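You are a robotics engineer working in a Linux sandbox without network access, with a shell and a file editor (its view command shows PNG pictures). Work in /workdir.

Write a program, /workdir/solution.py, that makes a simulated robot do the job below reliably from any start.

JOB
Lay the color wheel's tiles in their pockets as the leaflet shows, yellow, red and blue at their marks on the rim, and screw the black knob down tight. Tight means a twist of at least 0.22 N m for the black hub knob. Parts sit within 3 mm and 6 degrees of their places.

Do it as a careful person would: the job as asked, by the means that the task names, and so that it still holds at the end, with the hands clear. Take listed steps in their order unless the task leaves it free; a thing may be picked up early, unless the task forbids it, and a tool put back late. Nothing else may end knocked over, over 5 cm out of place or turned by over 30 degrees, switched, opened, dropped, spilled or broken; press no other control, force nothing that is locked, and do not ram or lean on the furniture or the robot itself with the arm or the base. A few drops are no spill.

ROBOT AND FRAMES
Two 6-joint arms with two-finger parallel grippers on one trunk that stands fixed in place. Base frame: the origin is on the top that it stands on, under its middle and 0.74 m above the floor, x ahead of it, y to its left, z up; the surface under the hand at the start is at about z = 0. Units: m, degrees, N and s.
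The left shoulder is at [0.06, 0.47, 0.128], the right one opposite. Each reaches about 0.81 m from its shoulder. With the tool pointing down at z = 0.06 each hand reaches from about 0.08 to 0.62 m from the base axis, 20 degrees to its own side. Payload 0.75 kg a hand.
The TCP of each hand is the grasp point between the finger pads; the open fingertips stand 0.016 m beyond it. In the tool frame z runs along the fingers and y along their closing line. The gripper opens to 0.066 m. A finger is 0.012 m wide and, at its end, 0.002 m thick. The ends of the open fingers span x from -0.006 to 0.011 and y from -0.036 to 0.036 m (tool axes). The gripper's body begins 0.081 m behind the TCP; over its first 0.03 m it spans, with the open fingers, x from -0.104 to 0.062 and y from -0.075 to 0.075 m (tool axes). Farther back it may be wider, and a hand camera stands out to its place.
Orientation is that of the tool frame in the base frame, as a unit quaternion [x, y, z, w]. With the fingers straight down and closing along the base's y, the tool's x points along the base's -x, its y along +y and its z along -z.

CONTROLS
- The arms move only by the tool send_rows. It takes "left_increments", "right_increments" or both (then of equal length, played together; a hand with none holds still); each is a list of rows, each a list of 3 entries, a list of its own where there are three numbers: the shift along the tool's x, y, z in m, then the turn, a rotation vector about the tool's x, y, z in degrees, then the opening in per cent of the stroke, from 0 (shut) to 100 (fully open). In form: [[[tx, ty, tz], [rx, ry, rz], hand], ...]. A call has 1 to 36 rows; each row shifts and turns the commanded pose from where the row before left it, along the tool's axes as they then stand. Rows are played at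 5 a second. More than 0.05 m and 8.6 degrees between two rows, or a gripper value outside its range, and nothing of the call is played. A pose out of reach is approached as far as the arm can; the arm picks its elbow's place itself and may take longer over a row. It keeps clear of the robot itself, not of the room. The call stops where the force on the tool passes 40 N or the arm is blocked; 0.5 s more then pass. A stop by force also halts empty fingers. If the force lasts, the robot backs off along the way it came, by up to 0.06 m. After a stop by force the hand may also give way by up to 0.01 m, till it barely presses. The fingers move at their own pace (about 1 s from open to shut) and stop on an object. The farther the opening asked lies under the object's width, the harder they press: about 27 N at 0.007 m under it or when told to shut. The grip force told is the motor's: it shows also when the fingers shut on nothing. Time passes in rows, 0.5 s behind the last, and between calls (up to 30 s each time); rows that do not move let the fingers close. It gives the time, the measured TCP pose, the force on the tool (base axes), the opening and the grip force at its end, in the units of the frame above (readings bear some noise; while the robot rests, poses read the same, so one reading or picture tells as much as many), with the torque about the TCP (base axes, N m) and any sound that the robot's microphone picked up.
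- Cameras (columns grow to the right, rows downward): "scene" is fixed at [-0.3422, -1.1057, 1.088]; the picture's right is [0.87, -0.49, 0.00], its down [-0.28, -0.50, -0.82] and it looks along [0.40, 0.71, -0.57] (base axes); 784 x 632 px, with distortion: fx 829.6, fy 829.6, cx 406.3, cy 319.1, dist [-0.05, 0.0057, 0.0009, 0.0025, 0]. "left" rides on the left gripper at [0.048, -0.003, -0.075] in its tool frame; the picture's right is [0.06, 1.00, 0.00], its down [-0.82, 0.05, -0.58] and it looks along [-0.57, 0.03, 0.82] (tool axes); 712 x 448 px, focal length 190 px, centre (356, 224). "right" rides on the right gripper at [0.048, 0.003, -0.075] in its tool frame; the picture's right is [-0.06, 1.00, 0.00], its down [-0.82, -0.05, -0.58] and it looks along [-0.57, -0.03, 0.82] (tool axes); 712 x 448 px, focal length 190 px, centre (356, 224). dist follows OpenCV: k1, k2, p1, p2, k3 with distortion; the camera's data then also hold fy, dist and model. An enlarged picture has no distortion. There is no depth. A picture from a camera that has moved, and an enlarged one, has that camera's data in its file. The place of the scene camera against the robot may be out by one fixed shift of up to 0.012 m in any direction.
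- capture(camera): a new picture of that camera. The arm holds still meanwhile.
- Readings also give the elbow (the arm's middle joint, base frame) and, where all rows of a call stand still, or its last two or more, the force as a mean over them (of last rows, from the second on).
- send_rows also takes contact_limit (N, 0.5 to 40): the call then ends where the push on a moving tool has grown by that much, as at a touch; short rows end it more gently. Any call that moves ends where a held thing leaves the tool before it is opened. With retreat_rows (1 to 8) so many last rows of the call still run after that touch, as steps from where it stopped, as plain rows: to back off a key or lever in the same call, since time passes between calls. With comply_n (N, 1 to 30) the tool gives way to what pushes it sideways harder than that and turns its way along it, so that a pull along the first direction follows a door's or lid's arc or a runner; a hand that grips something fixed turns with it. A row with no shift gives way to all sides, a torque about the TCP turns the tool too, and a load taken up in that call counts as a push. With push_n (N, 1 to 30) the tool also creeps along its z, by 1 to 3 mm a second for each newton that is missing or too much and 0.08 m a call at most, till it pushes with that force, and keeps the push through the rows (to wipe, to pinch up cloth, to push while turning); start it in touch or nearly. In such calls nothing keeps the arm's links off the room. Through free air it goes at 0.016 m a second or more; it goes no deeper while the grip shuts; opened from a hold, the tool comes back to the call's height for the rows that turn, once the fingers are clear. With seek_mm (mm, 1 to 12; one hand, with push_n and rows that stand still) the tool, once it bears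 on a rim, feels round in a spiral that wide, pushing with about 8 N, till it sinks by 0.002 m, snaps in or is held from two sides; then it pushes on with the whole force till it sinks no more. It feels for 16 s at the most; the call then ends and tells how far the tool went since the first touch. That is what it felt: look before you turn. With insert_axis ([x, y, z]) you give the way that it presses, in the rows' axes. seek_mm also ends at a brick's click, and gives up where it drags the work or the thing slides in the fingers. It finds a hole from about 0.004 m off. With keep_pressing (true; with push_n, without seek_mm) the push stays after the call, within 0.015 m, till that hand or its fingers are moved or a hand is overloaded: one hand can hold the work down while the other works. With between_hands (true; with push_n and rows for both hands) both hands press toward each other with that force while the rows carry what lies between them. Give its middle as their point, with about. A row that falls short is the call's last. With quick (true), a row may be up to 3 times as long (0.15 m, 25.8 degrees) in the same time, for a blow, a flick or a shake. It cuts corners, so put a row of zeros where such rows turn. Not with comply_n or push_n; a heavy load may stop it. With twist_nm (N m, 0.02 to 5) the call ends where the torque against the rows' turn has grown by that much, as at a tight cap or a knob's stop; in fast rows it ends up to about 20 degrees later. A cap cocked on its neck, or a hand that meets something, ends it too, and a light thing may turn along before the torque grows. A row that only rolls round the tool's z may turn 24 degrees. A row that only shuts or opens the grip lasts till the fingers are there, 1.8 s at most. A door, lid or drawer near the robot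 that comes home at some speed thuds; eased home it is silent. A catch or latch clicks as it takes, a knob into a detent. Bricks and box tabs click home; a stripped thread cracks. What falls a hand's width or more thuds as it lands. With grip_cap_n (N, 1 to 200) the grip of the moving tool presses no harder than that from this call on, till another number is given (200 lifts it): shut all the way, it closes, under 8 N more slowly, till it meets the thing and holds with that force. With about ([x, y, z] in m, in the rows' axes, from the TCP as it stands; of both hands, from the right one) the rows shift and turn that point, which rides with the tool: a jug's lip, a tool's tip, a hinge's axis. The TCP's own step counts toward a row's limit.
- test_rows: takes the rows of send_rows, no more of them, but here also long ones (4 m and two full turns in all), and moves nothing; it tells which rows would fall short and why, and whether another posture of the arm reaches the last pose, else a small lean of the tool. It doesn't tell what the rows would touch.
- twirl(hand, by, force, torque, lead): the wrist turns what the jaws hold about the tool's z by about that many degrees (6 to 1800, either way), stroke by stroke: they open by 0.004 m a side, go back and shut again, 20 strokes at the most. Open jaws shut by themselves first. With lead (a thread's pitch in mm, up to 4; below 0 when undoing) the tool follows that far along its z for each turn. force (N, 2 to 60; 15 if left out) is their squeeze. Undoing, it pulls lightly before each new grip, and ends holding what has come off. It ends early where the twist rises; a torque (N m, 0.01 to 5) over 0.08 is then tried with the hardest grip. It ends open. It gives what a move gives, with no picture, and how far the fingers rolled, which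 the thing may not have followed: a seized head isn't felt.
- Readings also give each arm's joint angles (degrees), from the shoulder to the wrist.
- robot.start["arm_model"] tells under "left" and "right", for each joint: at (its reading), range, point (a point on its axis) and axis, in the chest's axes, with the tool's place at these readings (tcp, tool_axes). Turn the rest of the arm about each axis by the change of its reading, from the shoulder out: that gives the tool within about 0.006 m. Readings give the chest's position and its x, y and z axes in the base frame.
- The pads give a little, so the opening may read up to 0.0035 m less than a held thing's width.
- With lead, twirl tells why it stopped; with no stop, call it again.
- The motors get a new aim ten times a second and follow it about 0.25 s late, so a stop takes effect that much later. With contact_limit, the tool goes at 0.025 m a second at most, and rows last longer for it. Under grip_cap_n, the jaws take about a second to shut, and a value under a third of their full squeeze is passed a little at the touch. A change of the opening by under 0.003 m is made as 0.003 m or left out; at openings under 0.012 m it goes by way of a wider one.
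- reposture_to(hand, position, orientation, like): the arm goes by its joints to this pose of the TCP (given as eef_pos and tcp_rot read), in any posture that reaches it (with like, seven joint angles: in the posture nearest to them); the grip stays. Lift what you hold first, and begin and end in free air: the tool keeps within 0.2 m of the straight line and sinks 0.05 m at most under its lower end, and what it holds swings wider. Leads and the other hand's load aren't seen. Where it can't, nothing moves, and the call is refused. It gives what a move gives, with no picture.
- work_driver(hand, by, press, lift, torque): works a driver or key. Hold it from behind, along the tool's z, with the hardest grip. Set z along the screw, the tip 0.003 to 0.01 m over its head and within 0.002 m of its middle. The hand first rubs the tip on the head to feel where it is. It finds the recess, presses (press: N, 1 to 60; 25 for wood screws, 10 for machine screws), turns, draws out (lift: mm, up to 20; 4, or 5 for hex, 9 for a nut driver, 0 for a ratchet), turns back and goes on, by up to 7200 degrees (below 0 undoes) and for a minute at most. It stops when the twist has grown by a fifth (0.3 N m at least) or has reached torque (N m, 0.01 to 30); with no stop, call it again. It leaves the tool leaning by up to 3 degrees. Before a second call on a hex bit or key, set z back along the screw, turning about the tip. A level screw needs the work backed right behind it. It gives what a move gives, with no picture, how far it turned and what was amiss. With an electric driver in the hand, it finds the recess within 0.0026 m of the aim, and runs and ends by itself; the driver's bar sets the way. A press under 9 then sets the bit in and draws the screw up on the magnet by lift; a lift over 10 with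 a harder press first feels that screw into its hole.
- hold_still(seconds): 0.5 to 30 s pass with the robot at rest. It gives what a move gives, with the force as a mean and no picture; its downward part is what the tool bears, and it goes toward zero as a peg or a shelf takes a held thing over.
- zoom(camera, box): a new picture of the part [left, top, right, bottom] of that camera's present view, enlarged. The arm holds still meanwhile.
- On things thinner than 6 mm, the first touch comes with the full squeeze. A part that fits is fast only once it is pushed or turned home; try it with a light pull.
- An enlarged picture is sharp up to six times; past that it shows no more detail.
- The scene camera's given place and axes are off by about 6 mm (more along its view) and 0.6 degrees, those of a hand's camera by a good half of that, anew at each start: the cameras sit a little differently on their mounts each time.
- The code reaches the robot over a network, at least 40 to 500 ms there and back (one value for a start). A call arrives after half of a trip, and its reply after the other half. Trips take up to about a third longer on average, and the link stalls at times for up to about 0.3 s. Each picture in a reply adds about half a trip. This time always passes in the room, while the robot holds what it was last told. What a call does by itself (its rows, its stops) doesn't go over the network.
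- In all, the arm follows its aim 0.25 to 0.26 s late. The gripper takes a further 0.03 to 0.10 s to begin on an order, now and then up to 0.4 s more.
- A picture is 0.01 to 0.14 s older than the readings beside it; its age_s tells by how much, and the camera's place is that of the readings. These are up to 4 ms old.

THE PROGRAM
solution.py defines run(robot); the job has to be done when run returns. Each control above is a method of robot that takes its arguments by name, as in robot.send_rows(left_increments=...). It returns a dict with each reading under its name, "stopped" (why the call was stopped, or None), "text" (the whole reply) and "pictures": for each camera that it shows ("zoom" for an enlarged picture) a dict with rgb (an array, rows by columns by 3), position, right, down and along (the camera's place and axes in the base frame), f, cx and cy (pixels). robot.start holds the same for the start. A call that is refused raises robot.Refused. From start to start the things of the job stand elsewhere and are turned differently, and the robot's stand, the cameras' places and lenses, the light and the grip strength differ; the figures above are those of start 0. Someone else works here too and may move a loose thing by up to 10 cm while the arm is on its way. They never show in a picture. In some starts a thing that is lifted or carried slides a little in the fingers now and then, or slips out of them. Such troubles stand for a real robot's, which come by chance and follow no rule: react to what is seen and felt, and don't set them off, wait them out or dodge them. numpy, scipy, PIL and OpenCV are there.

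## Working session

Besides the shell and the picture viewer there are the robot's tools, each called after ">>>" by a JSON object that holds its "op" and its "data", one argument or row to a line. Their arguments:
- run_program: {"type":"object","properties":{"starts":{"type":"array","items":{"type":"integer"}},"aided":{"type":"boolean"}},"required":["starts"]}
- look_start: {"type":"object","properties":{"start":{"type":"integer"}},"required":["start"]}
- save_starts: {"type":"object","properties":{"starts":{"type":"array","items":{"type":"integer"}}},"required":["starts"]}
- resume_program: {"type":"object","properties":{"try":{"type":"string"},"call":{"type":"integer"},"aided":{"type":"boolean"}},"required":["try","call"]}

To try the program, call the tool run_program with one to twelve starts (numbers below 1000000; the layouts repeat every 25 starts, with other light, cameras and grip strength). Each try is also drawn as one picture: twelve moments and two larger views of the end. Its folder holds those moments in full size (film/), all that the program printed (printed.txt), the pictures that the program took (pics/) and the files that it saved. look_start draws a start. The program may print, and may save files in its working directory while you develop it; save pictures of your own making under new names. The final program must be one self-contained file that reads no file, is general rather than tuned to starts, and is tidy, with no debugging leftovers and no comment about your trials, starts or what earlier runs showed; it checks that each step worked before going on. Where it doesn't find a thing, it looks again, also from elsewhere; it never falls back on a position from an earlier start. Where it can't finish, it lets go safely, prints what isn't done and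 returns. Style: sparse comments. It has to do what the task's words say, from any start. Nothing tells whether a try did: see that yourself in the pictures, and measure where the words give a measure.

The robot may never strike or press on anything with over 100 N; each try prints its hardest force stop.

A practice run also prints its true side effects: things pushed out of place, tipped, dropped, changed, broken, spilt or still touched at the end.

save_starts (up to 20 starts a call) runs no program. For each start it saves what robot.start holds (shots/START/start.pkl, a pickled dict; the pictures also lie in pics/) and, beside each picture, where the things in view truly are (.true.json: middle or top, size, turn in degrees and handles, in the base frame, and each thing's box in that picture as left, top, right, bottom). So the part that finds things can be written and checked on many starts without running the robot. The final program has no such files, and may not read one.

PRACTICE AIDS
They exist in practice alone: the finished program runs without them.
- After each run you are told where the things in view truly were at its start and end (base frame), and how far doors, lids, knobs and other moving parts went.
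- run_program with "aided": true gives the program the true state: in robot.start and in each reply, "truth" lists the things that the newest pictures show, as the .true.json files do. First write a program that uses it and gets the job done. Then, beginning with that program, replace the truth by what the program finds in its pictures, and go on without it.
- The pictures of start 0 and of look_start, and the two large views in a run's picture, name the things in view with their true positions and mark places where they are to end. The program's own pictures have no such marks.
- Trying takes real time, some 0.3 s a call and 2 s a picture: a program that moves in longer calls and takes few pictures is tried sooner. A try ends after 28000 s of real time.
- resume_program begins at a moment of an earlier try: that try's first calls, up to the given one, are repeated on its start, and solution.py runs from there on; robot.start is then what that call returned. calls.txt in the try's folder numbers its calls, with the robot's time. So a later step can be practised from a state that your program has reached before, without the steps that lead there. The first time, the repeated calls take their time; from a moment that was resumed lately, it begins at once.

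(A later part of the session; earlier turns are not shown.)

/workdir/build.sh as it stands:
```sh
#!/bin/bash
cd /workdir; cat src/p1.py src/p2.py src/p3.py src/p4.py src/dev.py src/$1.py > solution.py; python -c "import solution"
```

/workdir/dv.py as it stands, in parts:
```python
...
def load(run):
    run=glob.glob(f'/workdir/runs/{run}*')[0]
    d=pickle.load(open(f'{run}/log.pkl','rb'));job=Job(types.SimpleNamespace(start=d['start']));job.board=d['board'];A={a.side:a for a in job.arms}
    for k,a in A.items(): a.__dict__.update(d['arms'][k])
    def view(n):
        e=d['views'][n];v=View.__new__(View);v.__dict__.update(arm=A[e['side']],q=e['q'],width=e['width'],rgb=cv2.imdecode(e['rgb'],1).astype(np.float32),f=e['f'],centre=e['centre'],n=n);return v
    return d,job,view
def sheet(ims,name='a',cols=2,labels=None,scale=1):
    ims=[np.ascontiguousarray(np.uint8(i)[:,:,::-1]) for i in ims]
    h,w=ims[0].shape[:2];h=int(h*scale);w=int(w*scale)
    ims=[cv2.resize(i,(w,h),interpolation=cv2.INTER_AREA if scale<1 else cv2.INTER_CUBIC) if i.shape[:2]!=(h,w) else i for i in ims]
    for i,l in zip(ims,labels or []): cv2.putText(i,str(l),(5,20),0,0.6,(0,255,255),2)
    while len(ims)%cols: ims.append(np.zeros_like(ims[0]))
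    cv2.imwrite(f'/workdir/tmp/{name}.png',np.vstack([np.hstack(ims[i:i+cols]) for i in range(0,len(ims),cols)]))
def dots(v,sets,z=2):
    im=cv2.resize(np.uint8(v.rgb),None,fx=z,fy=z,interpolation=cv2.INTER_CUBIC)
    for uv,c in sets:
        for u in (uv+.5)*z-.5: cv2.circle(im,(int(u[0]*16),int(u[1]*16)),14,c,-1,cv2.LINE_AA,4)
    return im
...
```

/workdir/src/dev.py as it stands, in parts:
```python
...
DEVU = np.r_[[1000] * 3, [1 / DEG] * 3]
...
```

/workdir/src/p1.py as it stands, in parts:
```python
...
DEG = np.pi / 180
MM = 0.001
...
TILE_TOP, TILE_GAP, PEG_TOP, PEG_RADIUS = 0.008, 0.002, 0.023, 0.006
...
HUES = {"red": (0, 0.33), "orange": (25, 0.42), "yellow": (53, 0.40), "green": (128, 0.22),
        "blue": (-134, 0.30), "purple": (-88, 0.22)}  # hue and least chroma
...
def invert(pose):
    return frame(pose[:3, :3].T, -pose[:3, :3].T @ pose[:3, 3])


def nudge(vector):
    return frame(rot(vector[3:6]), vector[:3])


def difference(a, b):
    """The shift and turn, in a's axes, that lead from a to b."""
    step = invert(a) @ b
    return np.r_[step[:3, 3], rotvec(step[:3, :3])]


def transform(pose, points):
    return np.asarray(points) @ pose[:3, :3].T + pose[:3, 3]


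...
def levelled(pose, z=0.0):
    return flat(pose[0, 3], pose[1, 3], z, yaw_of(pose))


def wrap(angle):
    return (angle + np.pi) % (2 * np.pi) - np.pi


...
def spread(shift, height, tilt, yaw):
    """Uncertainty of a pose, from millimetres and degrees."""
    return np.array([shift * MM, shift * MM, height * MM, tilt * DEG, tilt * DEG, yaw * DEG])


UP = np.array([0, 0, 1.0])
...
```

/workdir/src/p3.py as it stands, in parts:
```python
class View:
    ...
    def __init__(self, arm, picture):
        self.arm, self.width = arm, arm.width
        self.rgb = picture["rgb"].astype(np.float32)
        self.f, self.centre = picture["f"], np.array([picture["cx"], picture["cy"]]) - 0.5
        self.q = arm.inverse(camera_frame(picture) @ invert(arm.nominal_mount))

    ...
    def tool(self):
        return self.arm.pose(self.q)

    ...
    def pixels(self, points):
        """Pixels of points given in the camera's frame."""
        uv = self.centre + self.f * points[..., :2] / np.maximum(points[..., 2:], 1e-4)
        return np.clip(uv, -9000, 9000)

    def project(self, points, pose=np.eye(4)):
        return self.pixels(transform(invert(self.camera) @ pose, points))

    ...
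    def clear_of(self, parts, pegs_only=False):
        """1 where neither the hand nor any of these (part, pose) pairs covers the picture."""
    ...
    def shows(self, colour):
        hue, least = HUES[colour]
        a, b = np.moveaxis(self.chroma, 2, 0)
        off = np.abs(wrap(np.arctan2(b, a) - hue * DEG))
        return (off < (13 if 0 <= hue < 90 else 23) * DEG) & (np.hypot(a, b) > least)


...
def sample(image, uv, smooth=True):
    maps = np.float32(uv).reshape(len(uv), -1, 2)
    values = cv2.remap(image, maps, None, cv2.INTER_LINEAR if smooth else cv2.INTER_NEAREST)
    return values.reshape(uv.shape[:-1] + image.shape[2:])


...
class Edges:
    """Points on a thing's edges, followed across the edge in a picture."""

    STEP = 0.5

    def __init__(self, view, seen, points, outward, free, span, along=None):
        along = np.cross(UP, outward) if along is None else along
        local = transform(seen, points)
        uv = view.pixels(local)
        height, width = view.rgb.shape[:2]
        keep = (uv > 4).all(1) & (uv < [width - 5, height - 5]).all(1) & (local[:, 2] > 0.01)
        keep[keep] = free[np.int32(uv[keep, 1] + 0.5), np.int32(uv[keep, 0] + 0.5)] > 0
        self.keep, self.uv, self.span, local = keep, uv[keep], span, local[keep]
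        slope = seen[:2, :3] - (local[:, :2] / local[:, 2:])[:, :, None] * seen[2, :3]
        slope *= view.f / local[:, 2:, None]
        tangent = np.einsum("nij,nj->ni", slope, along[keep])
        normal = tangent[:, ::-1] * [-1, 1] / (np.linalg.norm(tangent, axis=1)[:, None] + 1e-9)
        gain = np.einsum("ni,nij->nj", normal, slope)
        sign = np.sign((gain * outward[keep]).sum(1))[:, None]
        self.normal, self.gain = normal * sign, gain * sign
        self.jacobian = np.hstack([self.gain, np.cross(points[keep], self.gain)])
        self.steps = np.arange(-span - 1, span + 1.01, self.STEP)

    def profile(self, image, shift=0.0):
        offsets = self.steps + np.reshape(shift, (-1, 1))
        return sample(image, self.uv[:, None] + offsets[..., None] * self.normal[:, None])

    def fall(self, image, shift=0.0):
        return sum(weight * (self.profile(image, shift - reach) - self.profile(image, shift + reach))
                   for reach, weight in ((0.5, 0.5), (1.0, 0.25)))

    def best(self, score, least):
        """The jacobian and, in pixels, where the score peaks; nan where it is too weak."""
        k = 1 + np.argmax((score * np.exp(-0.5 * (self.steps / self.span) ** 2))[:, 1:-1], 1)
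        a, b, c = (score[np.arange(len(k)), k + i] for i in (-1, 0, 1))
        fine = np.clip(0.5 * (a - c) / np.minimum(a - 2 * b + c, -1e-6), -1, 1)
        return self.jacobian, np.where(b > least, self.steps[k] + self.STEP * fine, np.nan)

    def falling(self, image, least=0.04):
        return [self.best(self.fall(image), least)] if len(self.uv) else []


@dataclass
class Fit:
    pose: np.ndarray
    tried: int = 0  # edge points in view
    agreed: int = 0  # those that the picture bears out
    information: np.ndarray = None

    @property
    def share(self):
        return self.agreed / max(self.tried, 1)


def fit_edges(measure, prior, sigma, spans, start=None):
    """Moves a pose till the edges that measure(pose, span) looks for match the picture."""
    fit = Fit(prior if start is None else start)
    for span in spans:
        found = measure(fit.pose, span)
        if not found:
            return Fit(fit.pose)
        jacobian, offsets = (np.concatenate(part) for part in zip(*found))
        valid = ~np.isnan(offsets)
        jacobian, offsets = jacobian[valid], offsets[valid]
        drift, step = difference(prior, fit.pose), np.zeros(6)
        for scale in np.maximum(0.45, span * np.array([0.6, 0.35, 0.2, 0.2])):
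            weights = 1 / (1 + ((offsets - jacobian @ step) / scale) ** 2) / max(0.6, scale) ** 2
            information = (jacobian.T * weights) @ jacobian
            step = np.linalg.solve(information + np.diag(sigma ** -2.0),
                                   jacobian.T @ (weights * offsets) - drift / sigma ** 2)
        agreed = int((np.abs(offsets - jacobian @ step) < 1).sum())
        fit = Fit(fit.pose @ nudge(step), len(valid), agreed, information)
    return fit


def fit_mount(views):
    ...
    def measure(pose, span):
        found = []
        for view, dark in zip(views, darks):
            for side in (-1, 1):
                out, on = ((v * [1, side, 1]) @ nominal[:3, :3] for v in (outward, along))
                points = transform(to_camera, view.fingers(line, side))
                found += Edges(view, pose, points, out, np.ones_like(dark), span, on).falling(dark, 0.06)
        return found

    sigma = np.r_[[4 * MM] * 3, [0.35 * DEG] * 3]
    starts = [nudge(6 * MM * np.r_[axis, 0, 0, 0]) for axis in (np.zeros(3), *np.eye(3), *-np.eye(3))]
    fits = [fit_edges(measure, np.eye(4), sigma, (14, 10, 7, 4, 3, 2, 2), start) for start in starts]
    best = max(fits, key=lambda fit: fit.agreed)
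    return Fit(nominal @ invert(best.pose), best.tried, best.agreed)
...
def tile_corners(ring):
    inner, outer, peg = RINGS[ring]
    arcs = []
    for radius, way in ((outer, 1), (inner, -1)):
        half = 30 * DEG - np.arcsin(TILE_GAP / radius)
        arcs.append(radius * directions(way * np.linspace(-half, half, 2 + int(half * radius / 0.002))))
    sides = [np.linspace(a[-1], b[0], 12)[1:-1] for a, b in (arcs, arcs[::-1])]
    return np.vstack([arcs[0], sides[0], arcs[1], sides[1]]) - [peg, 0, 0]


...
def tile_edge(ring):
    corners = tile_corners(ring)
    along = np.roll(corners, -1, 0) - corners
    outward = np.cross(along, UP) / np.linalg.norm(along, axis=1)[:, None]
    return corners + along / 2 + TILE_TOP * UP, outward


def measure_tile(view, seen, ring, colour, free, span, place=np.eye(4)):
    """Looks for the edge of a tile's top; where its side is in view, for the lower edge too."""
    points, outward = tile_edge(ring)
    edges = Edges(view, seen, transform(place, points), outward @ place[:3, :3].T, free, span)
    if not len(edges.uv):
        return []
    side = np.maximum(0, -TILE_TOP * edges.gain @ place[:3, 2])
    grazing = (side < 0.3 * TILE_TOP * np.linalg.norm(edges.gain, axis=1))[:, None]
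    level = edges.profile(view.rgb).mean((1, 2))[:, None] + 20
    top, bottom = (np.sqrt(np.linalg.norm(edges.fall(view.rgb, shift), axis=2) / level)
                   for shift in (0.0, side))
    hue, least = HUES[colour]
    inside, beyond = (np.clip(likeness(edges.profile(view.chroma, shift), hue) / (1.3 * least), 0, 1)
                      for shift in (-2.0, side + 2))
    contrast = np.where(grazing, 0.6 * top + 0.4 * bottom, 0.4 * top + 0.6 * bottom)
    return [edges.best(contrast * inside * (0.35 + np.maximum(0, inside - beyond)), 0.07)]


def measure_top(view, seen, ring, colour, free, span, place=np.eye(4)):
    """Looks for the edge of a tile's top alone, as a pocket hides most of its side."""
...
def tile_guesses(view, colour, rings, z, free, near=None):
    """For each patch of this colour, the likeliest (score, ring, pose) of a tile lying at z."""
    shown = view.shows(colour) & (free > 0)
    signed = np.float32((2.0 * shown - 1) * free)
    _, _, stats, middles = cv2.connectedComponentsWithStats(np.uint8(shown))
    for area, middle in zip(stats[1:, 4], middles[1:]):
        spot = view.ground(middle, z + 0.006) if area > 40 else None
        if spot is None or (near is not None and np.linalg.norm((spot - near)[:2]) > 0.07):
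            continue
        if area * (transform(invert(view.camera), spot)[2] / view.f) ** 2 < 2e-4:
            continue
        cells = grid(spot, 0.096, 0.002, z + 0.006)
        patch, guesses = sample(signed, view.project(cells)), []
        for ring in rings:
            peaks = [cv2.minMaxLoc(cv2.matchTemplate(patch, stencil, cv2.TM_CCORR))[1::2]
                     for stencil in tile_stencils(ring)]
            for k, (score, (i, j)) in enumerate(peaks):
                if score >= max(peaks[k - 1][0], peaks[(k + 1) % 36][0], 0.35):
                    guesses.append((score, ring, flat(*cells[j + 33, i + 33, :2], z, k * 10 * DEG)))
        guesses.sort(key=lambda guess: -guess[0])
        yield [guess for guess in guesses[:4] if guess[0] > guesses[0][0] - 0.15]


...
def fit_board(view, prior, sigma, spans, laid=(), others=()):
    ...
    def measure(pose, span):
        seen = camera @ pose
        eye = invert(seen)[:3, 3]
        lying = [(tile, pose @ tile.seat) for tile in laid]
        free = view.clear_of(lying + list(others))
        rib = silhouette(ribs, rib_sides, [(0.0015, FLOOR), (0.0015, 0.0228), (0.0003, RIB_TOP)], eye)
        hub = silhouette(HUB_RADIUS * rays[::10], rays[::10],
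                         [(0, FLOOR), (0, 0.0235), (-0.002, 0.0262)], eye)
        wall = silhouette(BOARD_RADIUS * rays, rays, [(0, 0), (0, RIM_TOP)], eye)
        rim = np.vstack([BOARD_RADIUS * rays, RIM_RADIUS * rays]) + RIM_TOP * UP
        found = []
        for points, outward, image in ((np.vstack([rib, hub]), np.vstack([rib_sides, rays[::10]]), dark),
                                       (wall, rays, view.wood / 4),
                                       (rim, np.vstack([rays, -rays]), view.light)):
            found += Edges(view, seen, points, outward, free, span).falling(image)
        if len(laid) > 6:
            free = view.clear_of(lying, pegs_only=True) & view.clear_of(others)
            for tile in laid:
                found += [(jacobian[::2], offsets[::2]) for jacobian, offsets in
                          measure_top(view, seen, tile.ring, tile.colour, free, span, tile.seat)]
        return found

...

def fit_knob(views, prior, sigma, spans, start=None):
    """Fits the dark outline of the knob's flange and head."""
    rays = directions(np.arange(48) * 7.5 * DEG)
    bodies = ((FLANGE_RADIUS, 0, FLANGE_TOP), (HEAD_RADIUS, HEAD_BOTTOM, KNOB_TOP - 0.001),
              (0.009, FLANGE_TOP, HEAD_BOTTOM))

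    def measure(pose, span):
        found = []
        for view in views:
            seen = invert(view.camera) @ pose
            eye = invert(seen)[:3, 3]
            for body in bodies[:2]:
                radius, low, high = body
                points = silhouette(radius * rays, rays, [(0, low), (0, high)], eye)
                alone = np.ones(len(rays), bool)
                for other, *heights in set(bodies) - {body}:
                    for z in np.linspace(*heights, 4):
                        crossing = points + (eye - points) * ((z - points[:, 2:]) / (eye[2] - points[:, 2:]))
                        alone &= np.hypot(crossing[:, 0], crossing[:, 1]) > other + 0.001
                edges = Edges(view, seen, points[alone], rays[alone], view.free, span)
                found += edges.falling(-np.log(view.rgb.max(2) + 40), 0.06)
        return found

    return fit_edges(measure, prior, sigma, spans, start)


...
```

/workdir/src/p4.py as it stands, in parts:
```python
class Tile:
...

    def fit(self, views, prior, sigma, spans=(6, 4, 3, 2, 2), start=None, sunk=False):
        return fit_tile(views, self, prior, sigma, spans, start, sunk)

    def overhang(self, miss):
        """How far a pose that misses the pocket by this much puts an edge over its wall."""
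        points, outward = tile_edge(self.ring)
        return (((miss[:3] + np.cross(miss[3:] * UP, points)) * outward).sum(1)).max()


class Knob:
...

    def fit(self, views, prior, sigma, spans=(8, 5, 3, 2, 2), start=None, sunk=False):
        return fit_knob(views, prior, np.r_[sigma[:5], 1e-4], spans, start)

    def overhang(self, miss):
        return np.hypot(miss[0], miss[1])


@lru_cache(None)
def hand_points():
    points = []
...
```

View /workdir/tmp/a.png

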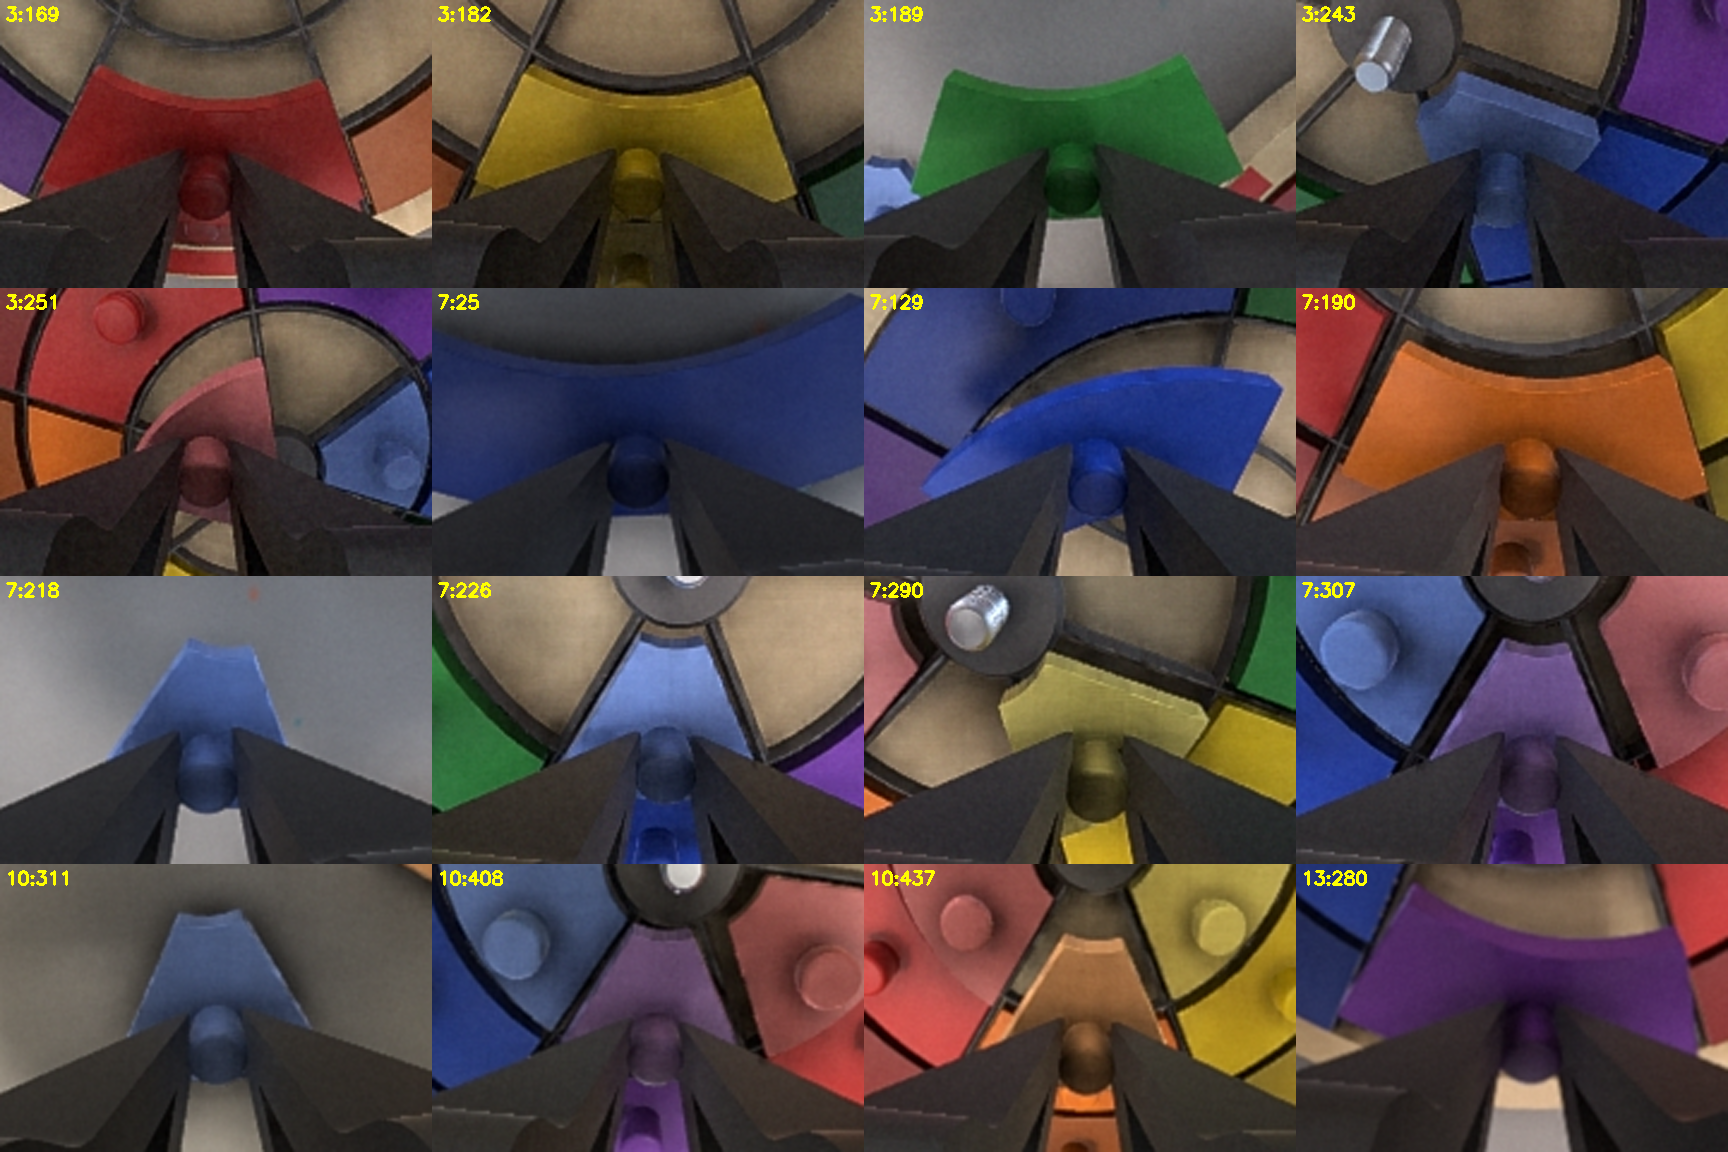

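```bash
cd /workdir && python - <<'E'
s=open('src/p3.py').read()
a=s.index('    def best(self, score, least):');b=s.index('@dataclass\nclass Fit')
s=s[:a]+'''    def falling(self, image, least=0.04):
        return [(self.jacobian, self.fall(image) / least, 1.0)] if len(self.uv) else []


def search_steps(span):
    return np.arange(-span - 1, span + 1.01, 0.5)


def peaks(contrast, weight, span):
    """In pixels, where each row's likeliest peak of contrast lies; nan where it is under 1."""
    steps = search_steps(span)
    a, b, c = contrast[:, :-2], contrast[:, 1:-1], contrast[:, 2:]
    score = (contrast * weight)[:, 1:-1] * (b >= a) * (b >= c)
    at = np.arange(len(score)), np.argmax(score * np.exp(-0.5 * (steps[1:-1] / span) ** 2), 1)
    fine = 0.25 * (a[at] - c[at]) / np.minimum(a[at] - 2 * b[at] + c[at], -1e-6)
    return np.where(score[at] > 1, steps[at[1] + 1] + fine, np.nan)


'''+s[b:]
s=s.replace("    STEP = 0.5\n\n","").replace("self.keep, self.uv, self.span, local = keep, uv[keep], span, local[keep]","self.uv, local = uv[keep], local[keep]")
s=s.replace("self.steps = np.arange(-span - 1, span + 1.01, self.STEP)","self.steps = search_steps(span)")
s=s.replace('''def fit_edges(measure, prior, sigma, spans, start=None):
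    """Moves a pose till the edges that measure(pose, span) looks for match the picture."""
    fit = Fit(prior if start is None else start)
''','''TRIALS = 1.3 * np.random.default_rng(0).normal(size=(4000, 6))


def likeliest(measure, prior, sigma, span):
    """Of many poses scattered about the prior, the one whose edges lie on most contrast."""
    total = -0.5 * (TRIALS ** 2).sum(1)
    for jacobian, contrast, weight in measure(prior, span):
        score = cv2.GaussianBlur(np.clip(contrast * weight, 0, 4), (0, 0), 1.0, sigmaY=0.01)
        at = np.int32(np.round(2 * ((TRIALS * sigma) @ jacobian.T + span + 1)))
        score = np.pad(score, ((0, 0), (1, 1)))
        total += 0.5 * score[np.arange(len(score)), np.clip(at + 1, 0, score.shape[1] - 1)].sum(1)
    return prior @ nudge(TRIALS[total.argmax()] * sigma)


def fit_edges(measure, prior, sigma, spans, start=None):
    """Moves a pose till the edges that measure(pose, span) looks for match the picture."""
    fit = Fit(prior if start is None else start)
''')
s=s.replace('''        jacobian, offsets = (np.concatenate(part) for part in zip(*found))
''','''        jacobian = np.vstack([part[0] for part in found])
        offsets = np.concatenate([peaks(*part[1:], span) for part in found])
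''')
a=s.index('def measure_tile(');b=s.index('@lru_cache(None)\ndef tile_stencils')
s=s[:a]+'''def measure_tile(view, seen, tile, free, span, sunk, place=np.eye(4)):
    """Looks for a tile's outline: that of its top and side, or of the top alone if it is sunk."""
    points, outward = tile_edge(tile.ring)
    edges = Edges(view, seen, transform(place, points), outward @ place[:3, :3].T, free, span)
    if not len(edges.uv):
        return []
    inward = view.pixels(transform(seen @ place, 0.6 * points + 0.4 * TILE_TOP * UP))
    inward = inward[(sample(free, inward, False) > 0) & (sample(view.shows(tile.colour), inward, False) > 0)]
    if len(inward) < 4:
        return [(edges.jacobian, 0 * edges.fall(view.light), 0.0)]
    face, tint = (np.median(sample(image, inward), axis=0) for image in (view.rgb, view.chroma))
    level = np.linalg.norm(face) + 20

    def tinted(shift):
        chroma = edges.profile(view.chroma, shift)
        along, across = chroma @ tint / (tint @ tint), chroma @ [tint[1], -tint[0]] / (tint @ tint)
        return np.clip(1.4 * np.minimum(along, 2.2 - along) - 2.5 * np.abs(across), 0, 1)

    def contrast(shift):
        return np.sqrt(np.linalg.norm(edges.fall(view.rgb, shift), axis=2) / level) / 0.1

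    if sunk:
        unlike = np.linalg.norm(edges.profile(view.rgb, -2.0) - face, axis=2) / level
        return [(edges.jacobian, contrast(0.0), tinted(-2.5) / (1 + (unlike / 0.25) ** 2))]
    side = np.maximum(0, -TILE_TOP * edges.gain @ place[:3, 2])
    inside = tinted(-2.0) * (0.2 + 0.8 * tinted(side - 1.8))
    return [(edges.jacobian, 0.3 * contrast(0.0) + 0.7 * contrast(side), inside * (1 - 0.65 * tinted(side + 2)))]


def fit_tile(views, tile, prior, sigma, span=8, sunk=False):
    def measure(pose, span):
        return [part for view, camera in zip(views, cameras) for part in measure_tile(
            view, camera @ pose, tile, view.clear_of([(tile, pose)], pegs_only=True), span, sunk)]

    cameras = [invert(view.camera) for view in views]
    return fit_edges(measure, prior, sigma, (3, 2, 2), likeliest(measure, prior, sigma, span))


'''+s[b:]
s=s.replace('''                found += [(jacobian[::2], offsets[::2]) for jacobian, offsets in
                          measure_top(view, seen, tile.ring, tile.colour, free, span, tile.seat)]
''','''                found += measure_tile(view, seen, tile, free, span, True, tile.seat)
''')
s=s.replace('''        hue, least = HUES[colour]
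        a, b = np.moveaxis(self.chroma, 2, 0)
        off = np.abs(wrap(np.arctan2(b, a) - hue * DEG))
        return (off < (13 if 0 <= hue < 90 else 23) * DEG) & (np.hypot(a, b) > least)
''','''        """1 where the picture has this colour."""
        if colour not in self.masks:
            hue, least = HUES[colour]
            a, b = np.moveaxis(self.chroma, 2, 0)
            near = np.abs(wrap(np.arctan2(b, a) - hue * DEG)) < (13 if 0 <= hue < 90 else 23) * DEG
            self.masks[colour] = np.uint8(near & (np.hypot(a, b) > least))
        return self.masks[colour]
''')
s=s.replace('''        self.arm, self.width = arm, arm.width
''','''        self.arm, self.width, self.masks = arm, arm.width, {}
''')
s=s.replace("shown = view.shows(colour) & (free > 0)","shown = view.shows(colour) & free")
s=s.replace('''    sides = [np.linspace(a[-1], b[0], 12)[1:-1] for a, b in (arcs, arcs[::-1])]''','''    sides = [np.linspace(a[-1], b[0], 20)[1:-1] for a, b in (arcs, arcs[::-1])]''')
s=s.replace('''def fit_knob(views, prior, sigma, spans, start=None):''','''def fit_knob(views, prior, sigma, span):''')
s=s.replace('''        return found

    return fit_edges(measure, prior, sigma, spans, start)


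def knob_guesses''','''        return found

    return fit_edges(measure, prior, sigma, (3, 2, 2), likeliest(measure, prior, sigma, span))


def knob_guesses''')
open('src/p3.py','w').write(s)
s=open('src/p4.py').read()
s=s.replace('''    def fit(self, views, prior, sigma, spans=(6, 4, 3, 2, 2), start=None, sunk=False):
        return fit_tile(views, self, prior, sigma, spans, start, sunk)''','''    def fit(self, views, prior, sigma, span=8, sunk=False):
        return fit_tile(views, self, prior, sigma, span, sunk)''')
s=s.replace('''    def fit(self, views, prior, sigma, spans=(8, 5, 3, 2, 2), start=None, sunk=False):
        return fit_knob(views, prior, np.r_[sigma[:5], 1e-4], spans, start)''','''    def fit(self, views, prior, sigma, span=8, sunk=False):
        return fit_knob(views, prior, np.r_[sigma[:5], 1e-4], span)''')
open('src/p4.py','w').write(s)
s=open('dv.py').read()
s=s.replace("n=n);return v","n=n,masks={});return v")
open('dv.py','w').write(s)
E
cat > b2.py <<'E'
from dv import *
cases=pickle.load(open('tmp/cases.pkl','rb'));R={};A=[];B=[];S=[]
for run,name,turn,pk,st,seat,held,relay in cases:
    if run not in R:R[run]=load(run)
    d,job,view=R[run];t=next(t for t in job.tiles if t.name==name)
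    v=view(pk);p=t.fit([v],levelled(v.tool@held),spread(2,1,.2,3));held=invert(v.tool)@p.pose;held[1,3]=0
    v=view(st[0]);f=t.fit([v],v.tool@held,spread(1.5,1.5,1,4),12);a=difference(v.tool@held,f.pose)*DEVU;h1=invert(v.tool)@f.pose
    v=view(st[1]);g=t.fit([v],v.tool@held,spread(1.5,1.5,1,4),12);b=difference(v.tool@h1,g.pose)*DEVU
    A.append(a);B.append(b);S.append((p.share,f.share,g.share))
    if min(f.share,g.share,p.share)<.85 or np.abs(b).max()>1.3 or np.abs(a).max()>2.2: print(run[9:],name[:-5],int(turn),st[0],'%.2f %.2f %d'%(p.share,f.share,f.tried),a,'%.2f'%g.share,b)
np.set_printoptions(precision=2);print(np.median(A,0),np.std(A,0),np.std(B,0),np.mean(S,0))
E
time python b2.py | sed -e 's/  */ /g'
```

```text
3 dark green 0 110 0.74 1.00 70 [ 0.1 0.0 0.3 0.1 0.8 -0.3] 0.89 [-0.3 0.0 0.3 0.1 0.7 0.1]
3 dark orange 0 130 0.90 1.00 70 [ 0.2 0.0 -0.0 0.2 0.5 0.1] 0.96 [-0.9 -0.8 1.6 0.5 1.2 -0.3]
3 bright green 0 189 1.00 0.98 52 [ 1.1 -0.0 3.1 -0.1 0.7 -0.2] 1.00 [ 0.1 0.1 -0.4 0.0 -0.4 0.1]
3 bright purple 90 203 0.96 0.98 45 [ 0.1 -0.3 3.8 0.4 -0.0 2.2] 0.96 [-0.1 0.0 -0.0 -0.0 0.0 -0.1]
3 bright orange 0 229 0.96 0.96 55 [ 1.1 0.0 2.9 -0.4 0.5 -0.2] 1.00 [-0.1 -0.0 -0.3 1.0 -0.4 0.7]
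3 bright orange 0 235 1.00 0.98 53 [ 0.2 -0.0 2.9 -0.5 0.6 0.8] 1.00 [-0.1 -0.0 -0.0 0.2 -0.1 0.1]
3 light blue -45 242 0.94 0.93 30 [ 0.2 -1.3 2.4 0.3 -0.0 -1.3] 0.90 [-0.1 -0.3 -0.7 0.1 -0.2 -0.3]
7 dark red 0 37 0.99 0.99 70 [-0.2 0.1 2.5 0.3 0.9 -0.1] 0.99 [-0.1 0.0 -0.0 -0.1 -0.5 0.0]
7 dark yellow 0 65 0.99 0.99 69 [ 0.8 0.0 0.0 -0.5 -0.5 4.7] 0.97 [-0.1 0.1 0.2 0.2 -0.4 0.1]
7 dark green 0 78 0.79 0.97 71 [ 0.3 -0.2 0.1 0.4 0.2 -0.0] 0.72 [-0.3 0.1 0.2 -0.3 0.5 0.1]
7 dark purple -30 86 0.98 0.97 65 [-0.1 0.1 -0.5 -0.7 0.2 -7.8] 0.97 [-0.1 0.0 0.1 -0.0 -0.7 -0.3]
7 dark purple 0 93 0.99 0.77 69 [ 0.5 -0.4 1.6 -0.9 0.4 -4.6] 0.94 [-0.9 0.1 -1.5 1.8 0.2 -1.1]
7 dark orange 0 101 0.90 1.00 71 [ 1.0 0.0 0.9 -0.1 0.5 -0.1] 0.84 [-1.2 0.8 1.4 -0.1 -1.7 0.6]
7 bright blue 150 129 0.97 0.97 37 [ 0.6 -0.5 -0.3 -0.4 -0.0 -10.0] 0.97 [ 0.1 -0.0 0.2 0.1 -0.2 -0.0]
7 bright purple -75 165 0.98 0.95 40 [-0.2 0.4 1.3 -0.1 -0.0 -0.1] 0.97 [ 0.8 -2.7 -1.0 1.4 1.3 -0.4]
7 light blue 0 218 1.00 0.85 26 [ 2.6 0.2 1.1 -0.0 0.3 -9.0] 1.00 [-0.2 -0.1 0.3 0.1 0.1 -1.0]
7 light red 0 253 1.00 1.00 30 [ 0.1 0.0 0.3 -0.0 0.0 0.5] 1.00 [-0.6 -0.2 1.4 -0.1 0.4 -0.4]
7 light red 0 261 1.00 0.81 26 [-0.4 0.1 1.4 0.1 0.3 0.5] 1.00 [ 0.1 -0.1 -0.9 -0.1 -0.2 -0.0]
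7 light orange 0 335 1.00 0.94 33 [-2.2 1.1 -0.9 -0.0 -0.2 -0.3] 1.00 [ 0.9 -0.9 2.1 0.1 0.4 -0.5]
10 dark green 0 83 0.92 0.97 70 [0.4 0.0 0.8 0.5 0.2 0.0] 0.73 [-0.3 0.3 0.2 -0.3 0.7 -0.0]
10 dark purple 0 100 1.00 0.76 70 [-0.3 0.0 2.2 0.2 1.3 -0.0] 0.81 [ 0.1 -0.1 -0.0 -0.0 -0.9 -0.0]
10 bright red 0 164 1.00 0.92 53 [-0.2 0.1 0.2 0.1 -0.4 -0.0] 0.85 [-0.4 -0.2 0.8 -0.1 0.6 -0.3]
10 bright orange 0 300 1.00 1.00 55 [ 0.4 -0.2 -0.2 0.5 0.3 0.1] 0.93 [-1.2 0.6 2.9 -0.4 0.2 0.5]
10 light blue 0 310 1.00 0.97 30 [ 0.3 0.3 -0.4 -0.0 -0.1 0.7] 1.00 [-0.8 -0.2 2.1 -0.0 0.5 -0.4]
10 light orange 0 437 0.96 0.96 27 [ 2.3 0.2 1.6 0.0 0.5 -0.4] 0.96 [-0.1 0.0 -0.1 0.0 -0.1 0.3]
13 dark blue 0 36 0.99 0.99 68 [ 0.2 -0.1 -0.2 0.3 0.8 -2.7] 0.81 [-0.0 0.0 -0.0 0.2 -0.4 -2.7]
13 dark yellow 0 86 1.00 0.99 69 [ 0.2 -0.0 0.6 -0.0 1.1 -0.1] 0.99 [-0.1 0.0 0.1 -0.2 -1.3 0.1]
13 dark green 0 104 0.99 0.82 68 [ 1.1 -0.5 2.2 1.5 0.9 -0.7] 0.73 [-1.9 0.3 -1.9 -1.3 0.1 0.7]
13 dark orange 0 196 0.99 0.99 71 [ 0.2 0.2 -0.6 -0.2 -1.0 -4.2] 0.93 [-0.5 -0.9 0.9 0.9 1.2 -0.1]
13 bright green 0 254 0.98 1.00 55 [ 1.0 -0.0 2.5 0.1 1.0 -0.0] 1.00 [-0.4 0.1 0.5 -0.3 -0.1 -0.1]
13 bright purple 0 280 0.96 0.76 50 [-0.3 -0.2 1.7 1.3 0.4 -5.4] 0.96 [-0.1 -0.1 -0.2 -1.1 0.1 -0.4]
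13 light red 0 432 0.84 0.86 28 [-0.6 0.0 0.7 0.1 0.1 -1.0] 0.86 [-0.7 -0.1 0.3 0.1 0.1 -0.5]
[ 0.15 0.01 0.73 0.06 0.33 -0.03] [0.68 0.30 0.99 0.36 0.45 2.03] [0.37 0.38 0.67 0.41 0.48 0.41] [0.98 0.96 0.96]
real	0m9.135s
user	0m15.641s
sys	0m1.479s
```

```bash
cd /workdir && cat > e2.py <<'E'
from dv import *
cases=pickle.load(open('tmp/cases.pkl','rb'));R={};ims=[];lab=[]
want={('3',110):-1,('7',78):1,('10',83):1,('10',100):0,('13',104):1,('7',101):1,('10',300):1,('7',165):1}
for run,name,turn,pk,st,seat,held,relay in cases:
    k=(run[9:],st[0])
    if k not in want: continue
    if run not in R:R[run]=load(run)
    d,job,view=R[run];t=next(t for t in job.tiles if t.name==name)
    v=view(pk if want[k]<0 else st[want[k]]);f=t.fit([v],v.tool@held,spread(1.5,1.5,1,4),12)
    seen=invert(v.camera)@f.pose;free=v.clear_of([(t,f.pose)],True);pts,out=tile_edge(t.ring);e=Edges(v,seen,pts,out,free,5)
    (J,c,w),=measure_tile(v,seen,t,free,5,False);o=peaks(c,w,5);ok=~np.isnan(o)
    im=dots(v,[(e.uv[~ok],(255,0,0)),(e.uv[ok]+e.normal[ok]*o[ok,None],(255,255,0)),(v.project(t.outline,f.pose),(0,255,255))],4)
    ims.append(im[120*4:230*4,245*4:465*4]);lab.append(f'{k} {f.share:.2f}')
    if 'green' in name: u=v.project(np.array([[0,.03,.008]]),f.pose);print(sample(v.rgb,u),sample(v.chroma,u)*100)
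sheet(ims,cols=2,labels=lab)
E
python e2.py
```

```text
[[38.9 55.1 49.3]] [[-29.6   6.0]]
[[42.2 81.6 49.0]] [[-39.5  44.1]]
[[46.8 89.3 47.5]] [[-37.1  46.9]]
[[38.4 71.7 39.0]] [[-37.9  47.4]]
```

View /workdir/tmp/a.png

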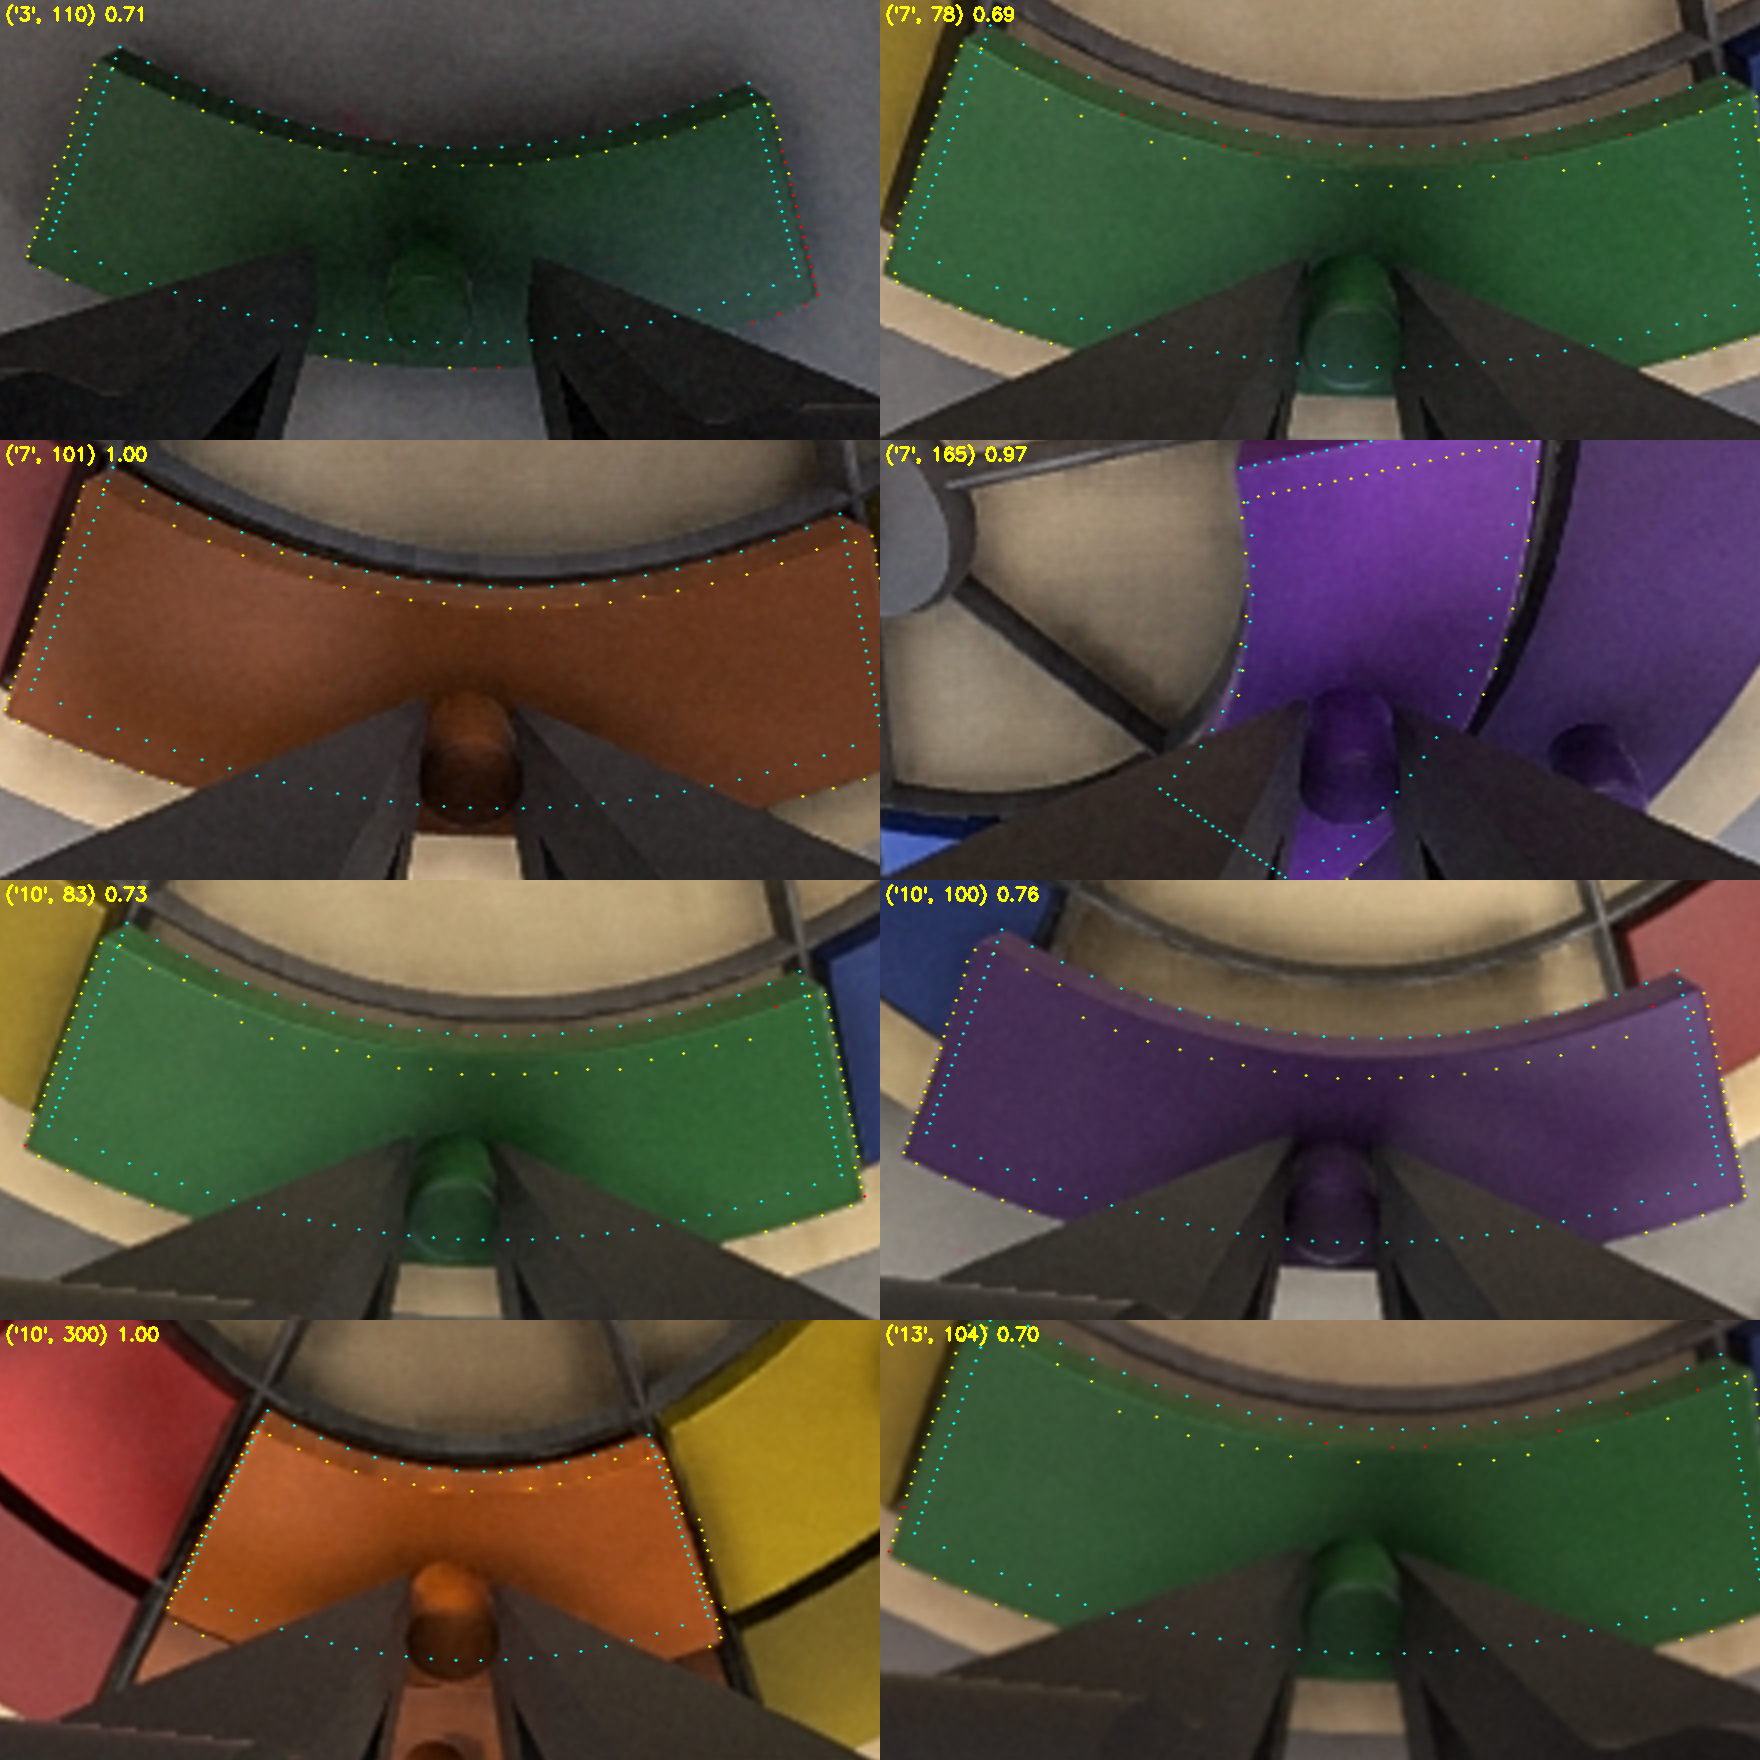

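```bash
cd /workdir && python - <<'E'
s=open('src/p3.py').read()
a=s.index('TRIALS = ');b=s.index('def fit_edges')
s=s[:a]+'''def likeliest(measure, prior, sigma, span):
    """Of many poses scattered about the prior, the one whose edges lie on most contrast."""
    found = measure(prior, span)
    if not found:
        return prior
    jacobian = np.vstack([part[0] for part in found]) * sigma
    score = np.vstack([np.clip(contrast * weight, 0, 5) for _, contrast, weight in found])
    score = np.pad(cv2.GaussianBlur(score, (0, 0), 1.0, sigmaY=0.01), ((0, 0), (1, 1)))
    random, best = np.random.default_rng(0), np.zeros((1, 6))
    for scatter, keep in ((1.3, 60), (0.5, 30), (0.2, 1)):
        trials = np.vstack([best, np.resize(best, (2400, 6)) + scatter * random.normal(size=(2400, 6))])
        at = np.clip(np.int32(2 * (trials @ jacobian.T + span) + 3.5), 0, score.shape[1] - 1)
        total = score[np.arange(len(score)), at].sum(1) - 2 * (trials ** 2).sum(1)
        best = trials[np.argsort(-total)[:keep]]
    return prior @ nudge(best[0] * sigma)


'''+s[b:]
s=s.replace("- 2.5 * np.abs(across), 0, 1)","- P[0] * np.abs(across), 0, 1)")
s=s.replace('''    inside = tinted(-2.0) * (0.2 + 0.8 * tinted(side - 1.8))
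    return [(edges.jacobian, 0.3 * contrast(0.0) + 0.7 * contrast(side), inside * (1 - 0.65 * tinted(side + 2)))]''','''    lit = np.clip(2 * np.linalg.norm(edges.profile(view.rgb, side - 1.8), axis=2) / level - 0.5, 0, 1)
    weight = tinted(-2.0) * (P[1] + P[2] * lit + (1 - P[1] - P[2]) * tinted(side - 1.8)) * (1 - P[3] * tinted(side + 2))
    return [(edges.jacobian, P[4] * contrast(0.0) + (1 - P[4]) * contrast(side), weight)]''')
s=s.replace("def measure_tile(","P = [1.5, .3, .4, .65, .4]\ndef measure_tile(")
open('src/p3.py','w').write(s)
E
cat > b3.py <<'E'
import dv
from dv import *
cases=pickle.load(open('tmp/cases.pkl','rb'));R={};C=[]
for run,name,turn,pk,st,seat,held,relay in cases:
    if run not in R:R[run]=load(run)
    d,job,view=R[run];t=next(t for t in job.tiles if t.name==name)
    C.append((run,t,turn,view(pk),view(st[0]),view(st[1]),held))
def ev(show=False):
    B=[];S=[]
    for run,t,turn,vp,v0,v1,held in C:
        p=t.fit([vp],levelled(vp.tool@held),spread(2,1,.2,3))
        f=t.fit([v0],v0.tool@held,spread(1.5,1.5,1,4),12);h1=invert(v0.tool)@f.pose
        g=t.fit([v1],v1.tool@held,spread(1.5,1.5,1,4),12);b=difference(v1.tool@h1,g.pose)
        B.append(np.r_[b*DEVU,t.overhang(b)/MM]);S.append((p.share,f.share,g.share))
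        if show and (min(S[-1])<.85 or B[-1][-1]>.9): print(run[9:],t.name[:-5],int(turn),v0.n,np.array(S[-1])*100,B[-1])
    B=np.array(B);S=np.array(S)
    print(P,np.round(np.std(B,0)*100),'overhang mean %.2f n>.9 %d'%(B[:,6].mean(),(B[:,6]>.9).sum()),'share %.3f n<.85 %d'%(S.mean(),(S<.85).sum()))
base=list(P);ev(True)
for i,vals in enumerate([(.8,2.2),(.15,.5),(.2,.6),(.4,.8),(.25,.55)]):
    for x in vals:
        P[:]=base;P[i]=x;ev()
E
time python b3.py | sed -e 's/  */ /g'
```

```text
3 dark green 0 110 [83.3 98.6 98.6] [-0.3 0.0 0.2 0.1 0.7 0.0 0.3]
7 light blue 0 218 [100.0 81.5 100.0] [-0.2 -0.1 0.8 0.0 0.2 -0.1 0.2]
10 bright purple 0 267 [96.2 87.3 98.2] [ 1.4 1.0 -2.8 -0.3 -0.1 0.4 1.5]
13 dark blue 0 36 [98.6 98.5 97.1] [-0.1 0.1 -0.0 0.0 -0.5 -2.8 2.4]
13 dark orange 0 196 [100.0 100.0 92.8] [-0.5 -1.0 0.8 1.0 1.4 0.0 1.1]
13 bright green 0 260 [97.9 88.2 92.6] [-1.6 0.7 -3.6 0.4 -0.7 -0.1 1.8]
13 bright purple 0 280 [92.0 83.6 74.5] [-0.1 0.0 0.1 -0.7 0.2 -0.5 0.3]
[1.5, 0.3, 0.4, 0.65, 0.4] [31.0 22.0 68.0 29.0 42.0 39.0 37.0] overhang mean 0.32 n>.9 4 share 0.980 n<.85 4
[0.8, 0.3, 0.4, 0.65, 0.4] [26.0 18.0 60.0 29.0 41.0 38.0 34.0] overhang mean 0.30 n>.9 3 share 0.980 n<.85 4
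[2.2, 0.3, 0.4, 0.65, 0.4] [24.0 14.0 56.0 28.0 39.0 39.0 32.0] overhang mean 0.29 n>.9 2 share 0.977 n<.85 8
[1.5, 0.15, 0.4, 0.65, 0.4] [25.0 16.0 61.0 27.0 39.0 38.0 33.0] overhang mean 0.30 n>.9 3 share 0.979 n<.85 5
[1.5, 0.5, 0.4, 0.65, 0.4] [30.0 18.0 90.0 29.0 43.0 39.0 36.0] overhang mean 0.32 n>.9 5 share 0.977 n<.85 8
[1.5, 0.3, 0.2, 0.65, 0.4] [30.0 18.0 59.0 27.0 38.0 42.0 44.0] overhang mean 0.33 n>.9 3 share 0.977 n<.85 9
[1.5, 0.3, 0.6, 0.65, 0.4] [28.0 15.0 79.0 27.0 38.0 39.0 34.0] overhang mean 0.30 n>.9 3 share 0.979 n<.85 7
[1.5, 0.3, 0.4, 0.4, 0.4] [26.0 15.0 60.0 28.0 37.0 39.0 33.0] overhang mean 0.30 n>.9 3 share 0.981 n<.85 4
[1.5, 0.3, 0.4, 0.8, 0.4] [26.0 19.0 62.0 30.0 39.0 38.0 34.0] overhang mean 0.30 n>.9 3 share 0.969 n<.85 12
[1.5, 0.3, 0.4, 0.65, 0.25] [25.0 22.0 64.0 27.0 42.0 54.0 44.0] overhang mean 0.31 n>.9 4 share 0.977 n<.85 8
[1.5, 0.3, 0.4, 0.65, 0.55] [29.0 21.0 64.0 31.0 42.0 44.0 36.0] overhang mean 0.35 n>.9 5 share 0.974 n<.85 12
real	0m31.942s
user	0m57.461s
sys	0m2.197s
```

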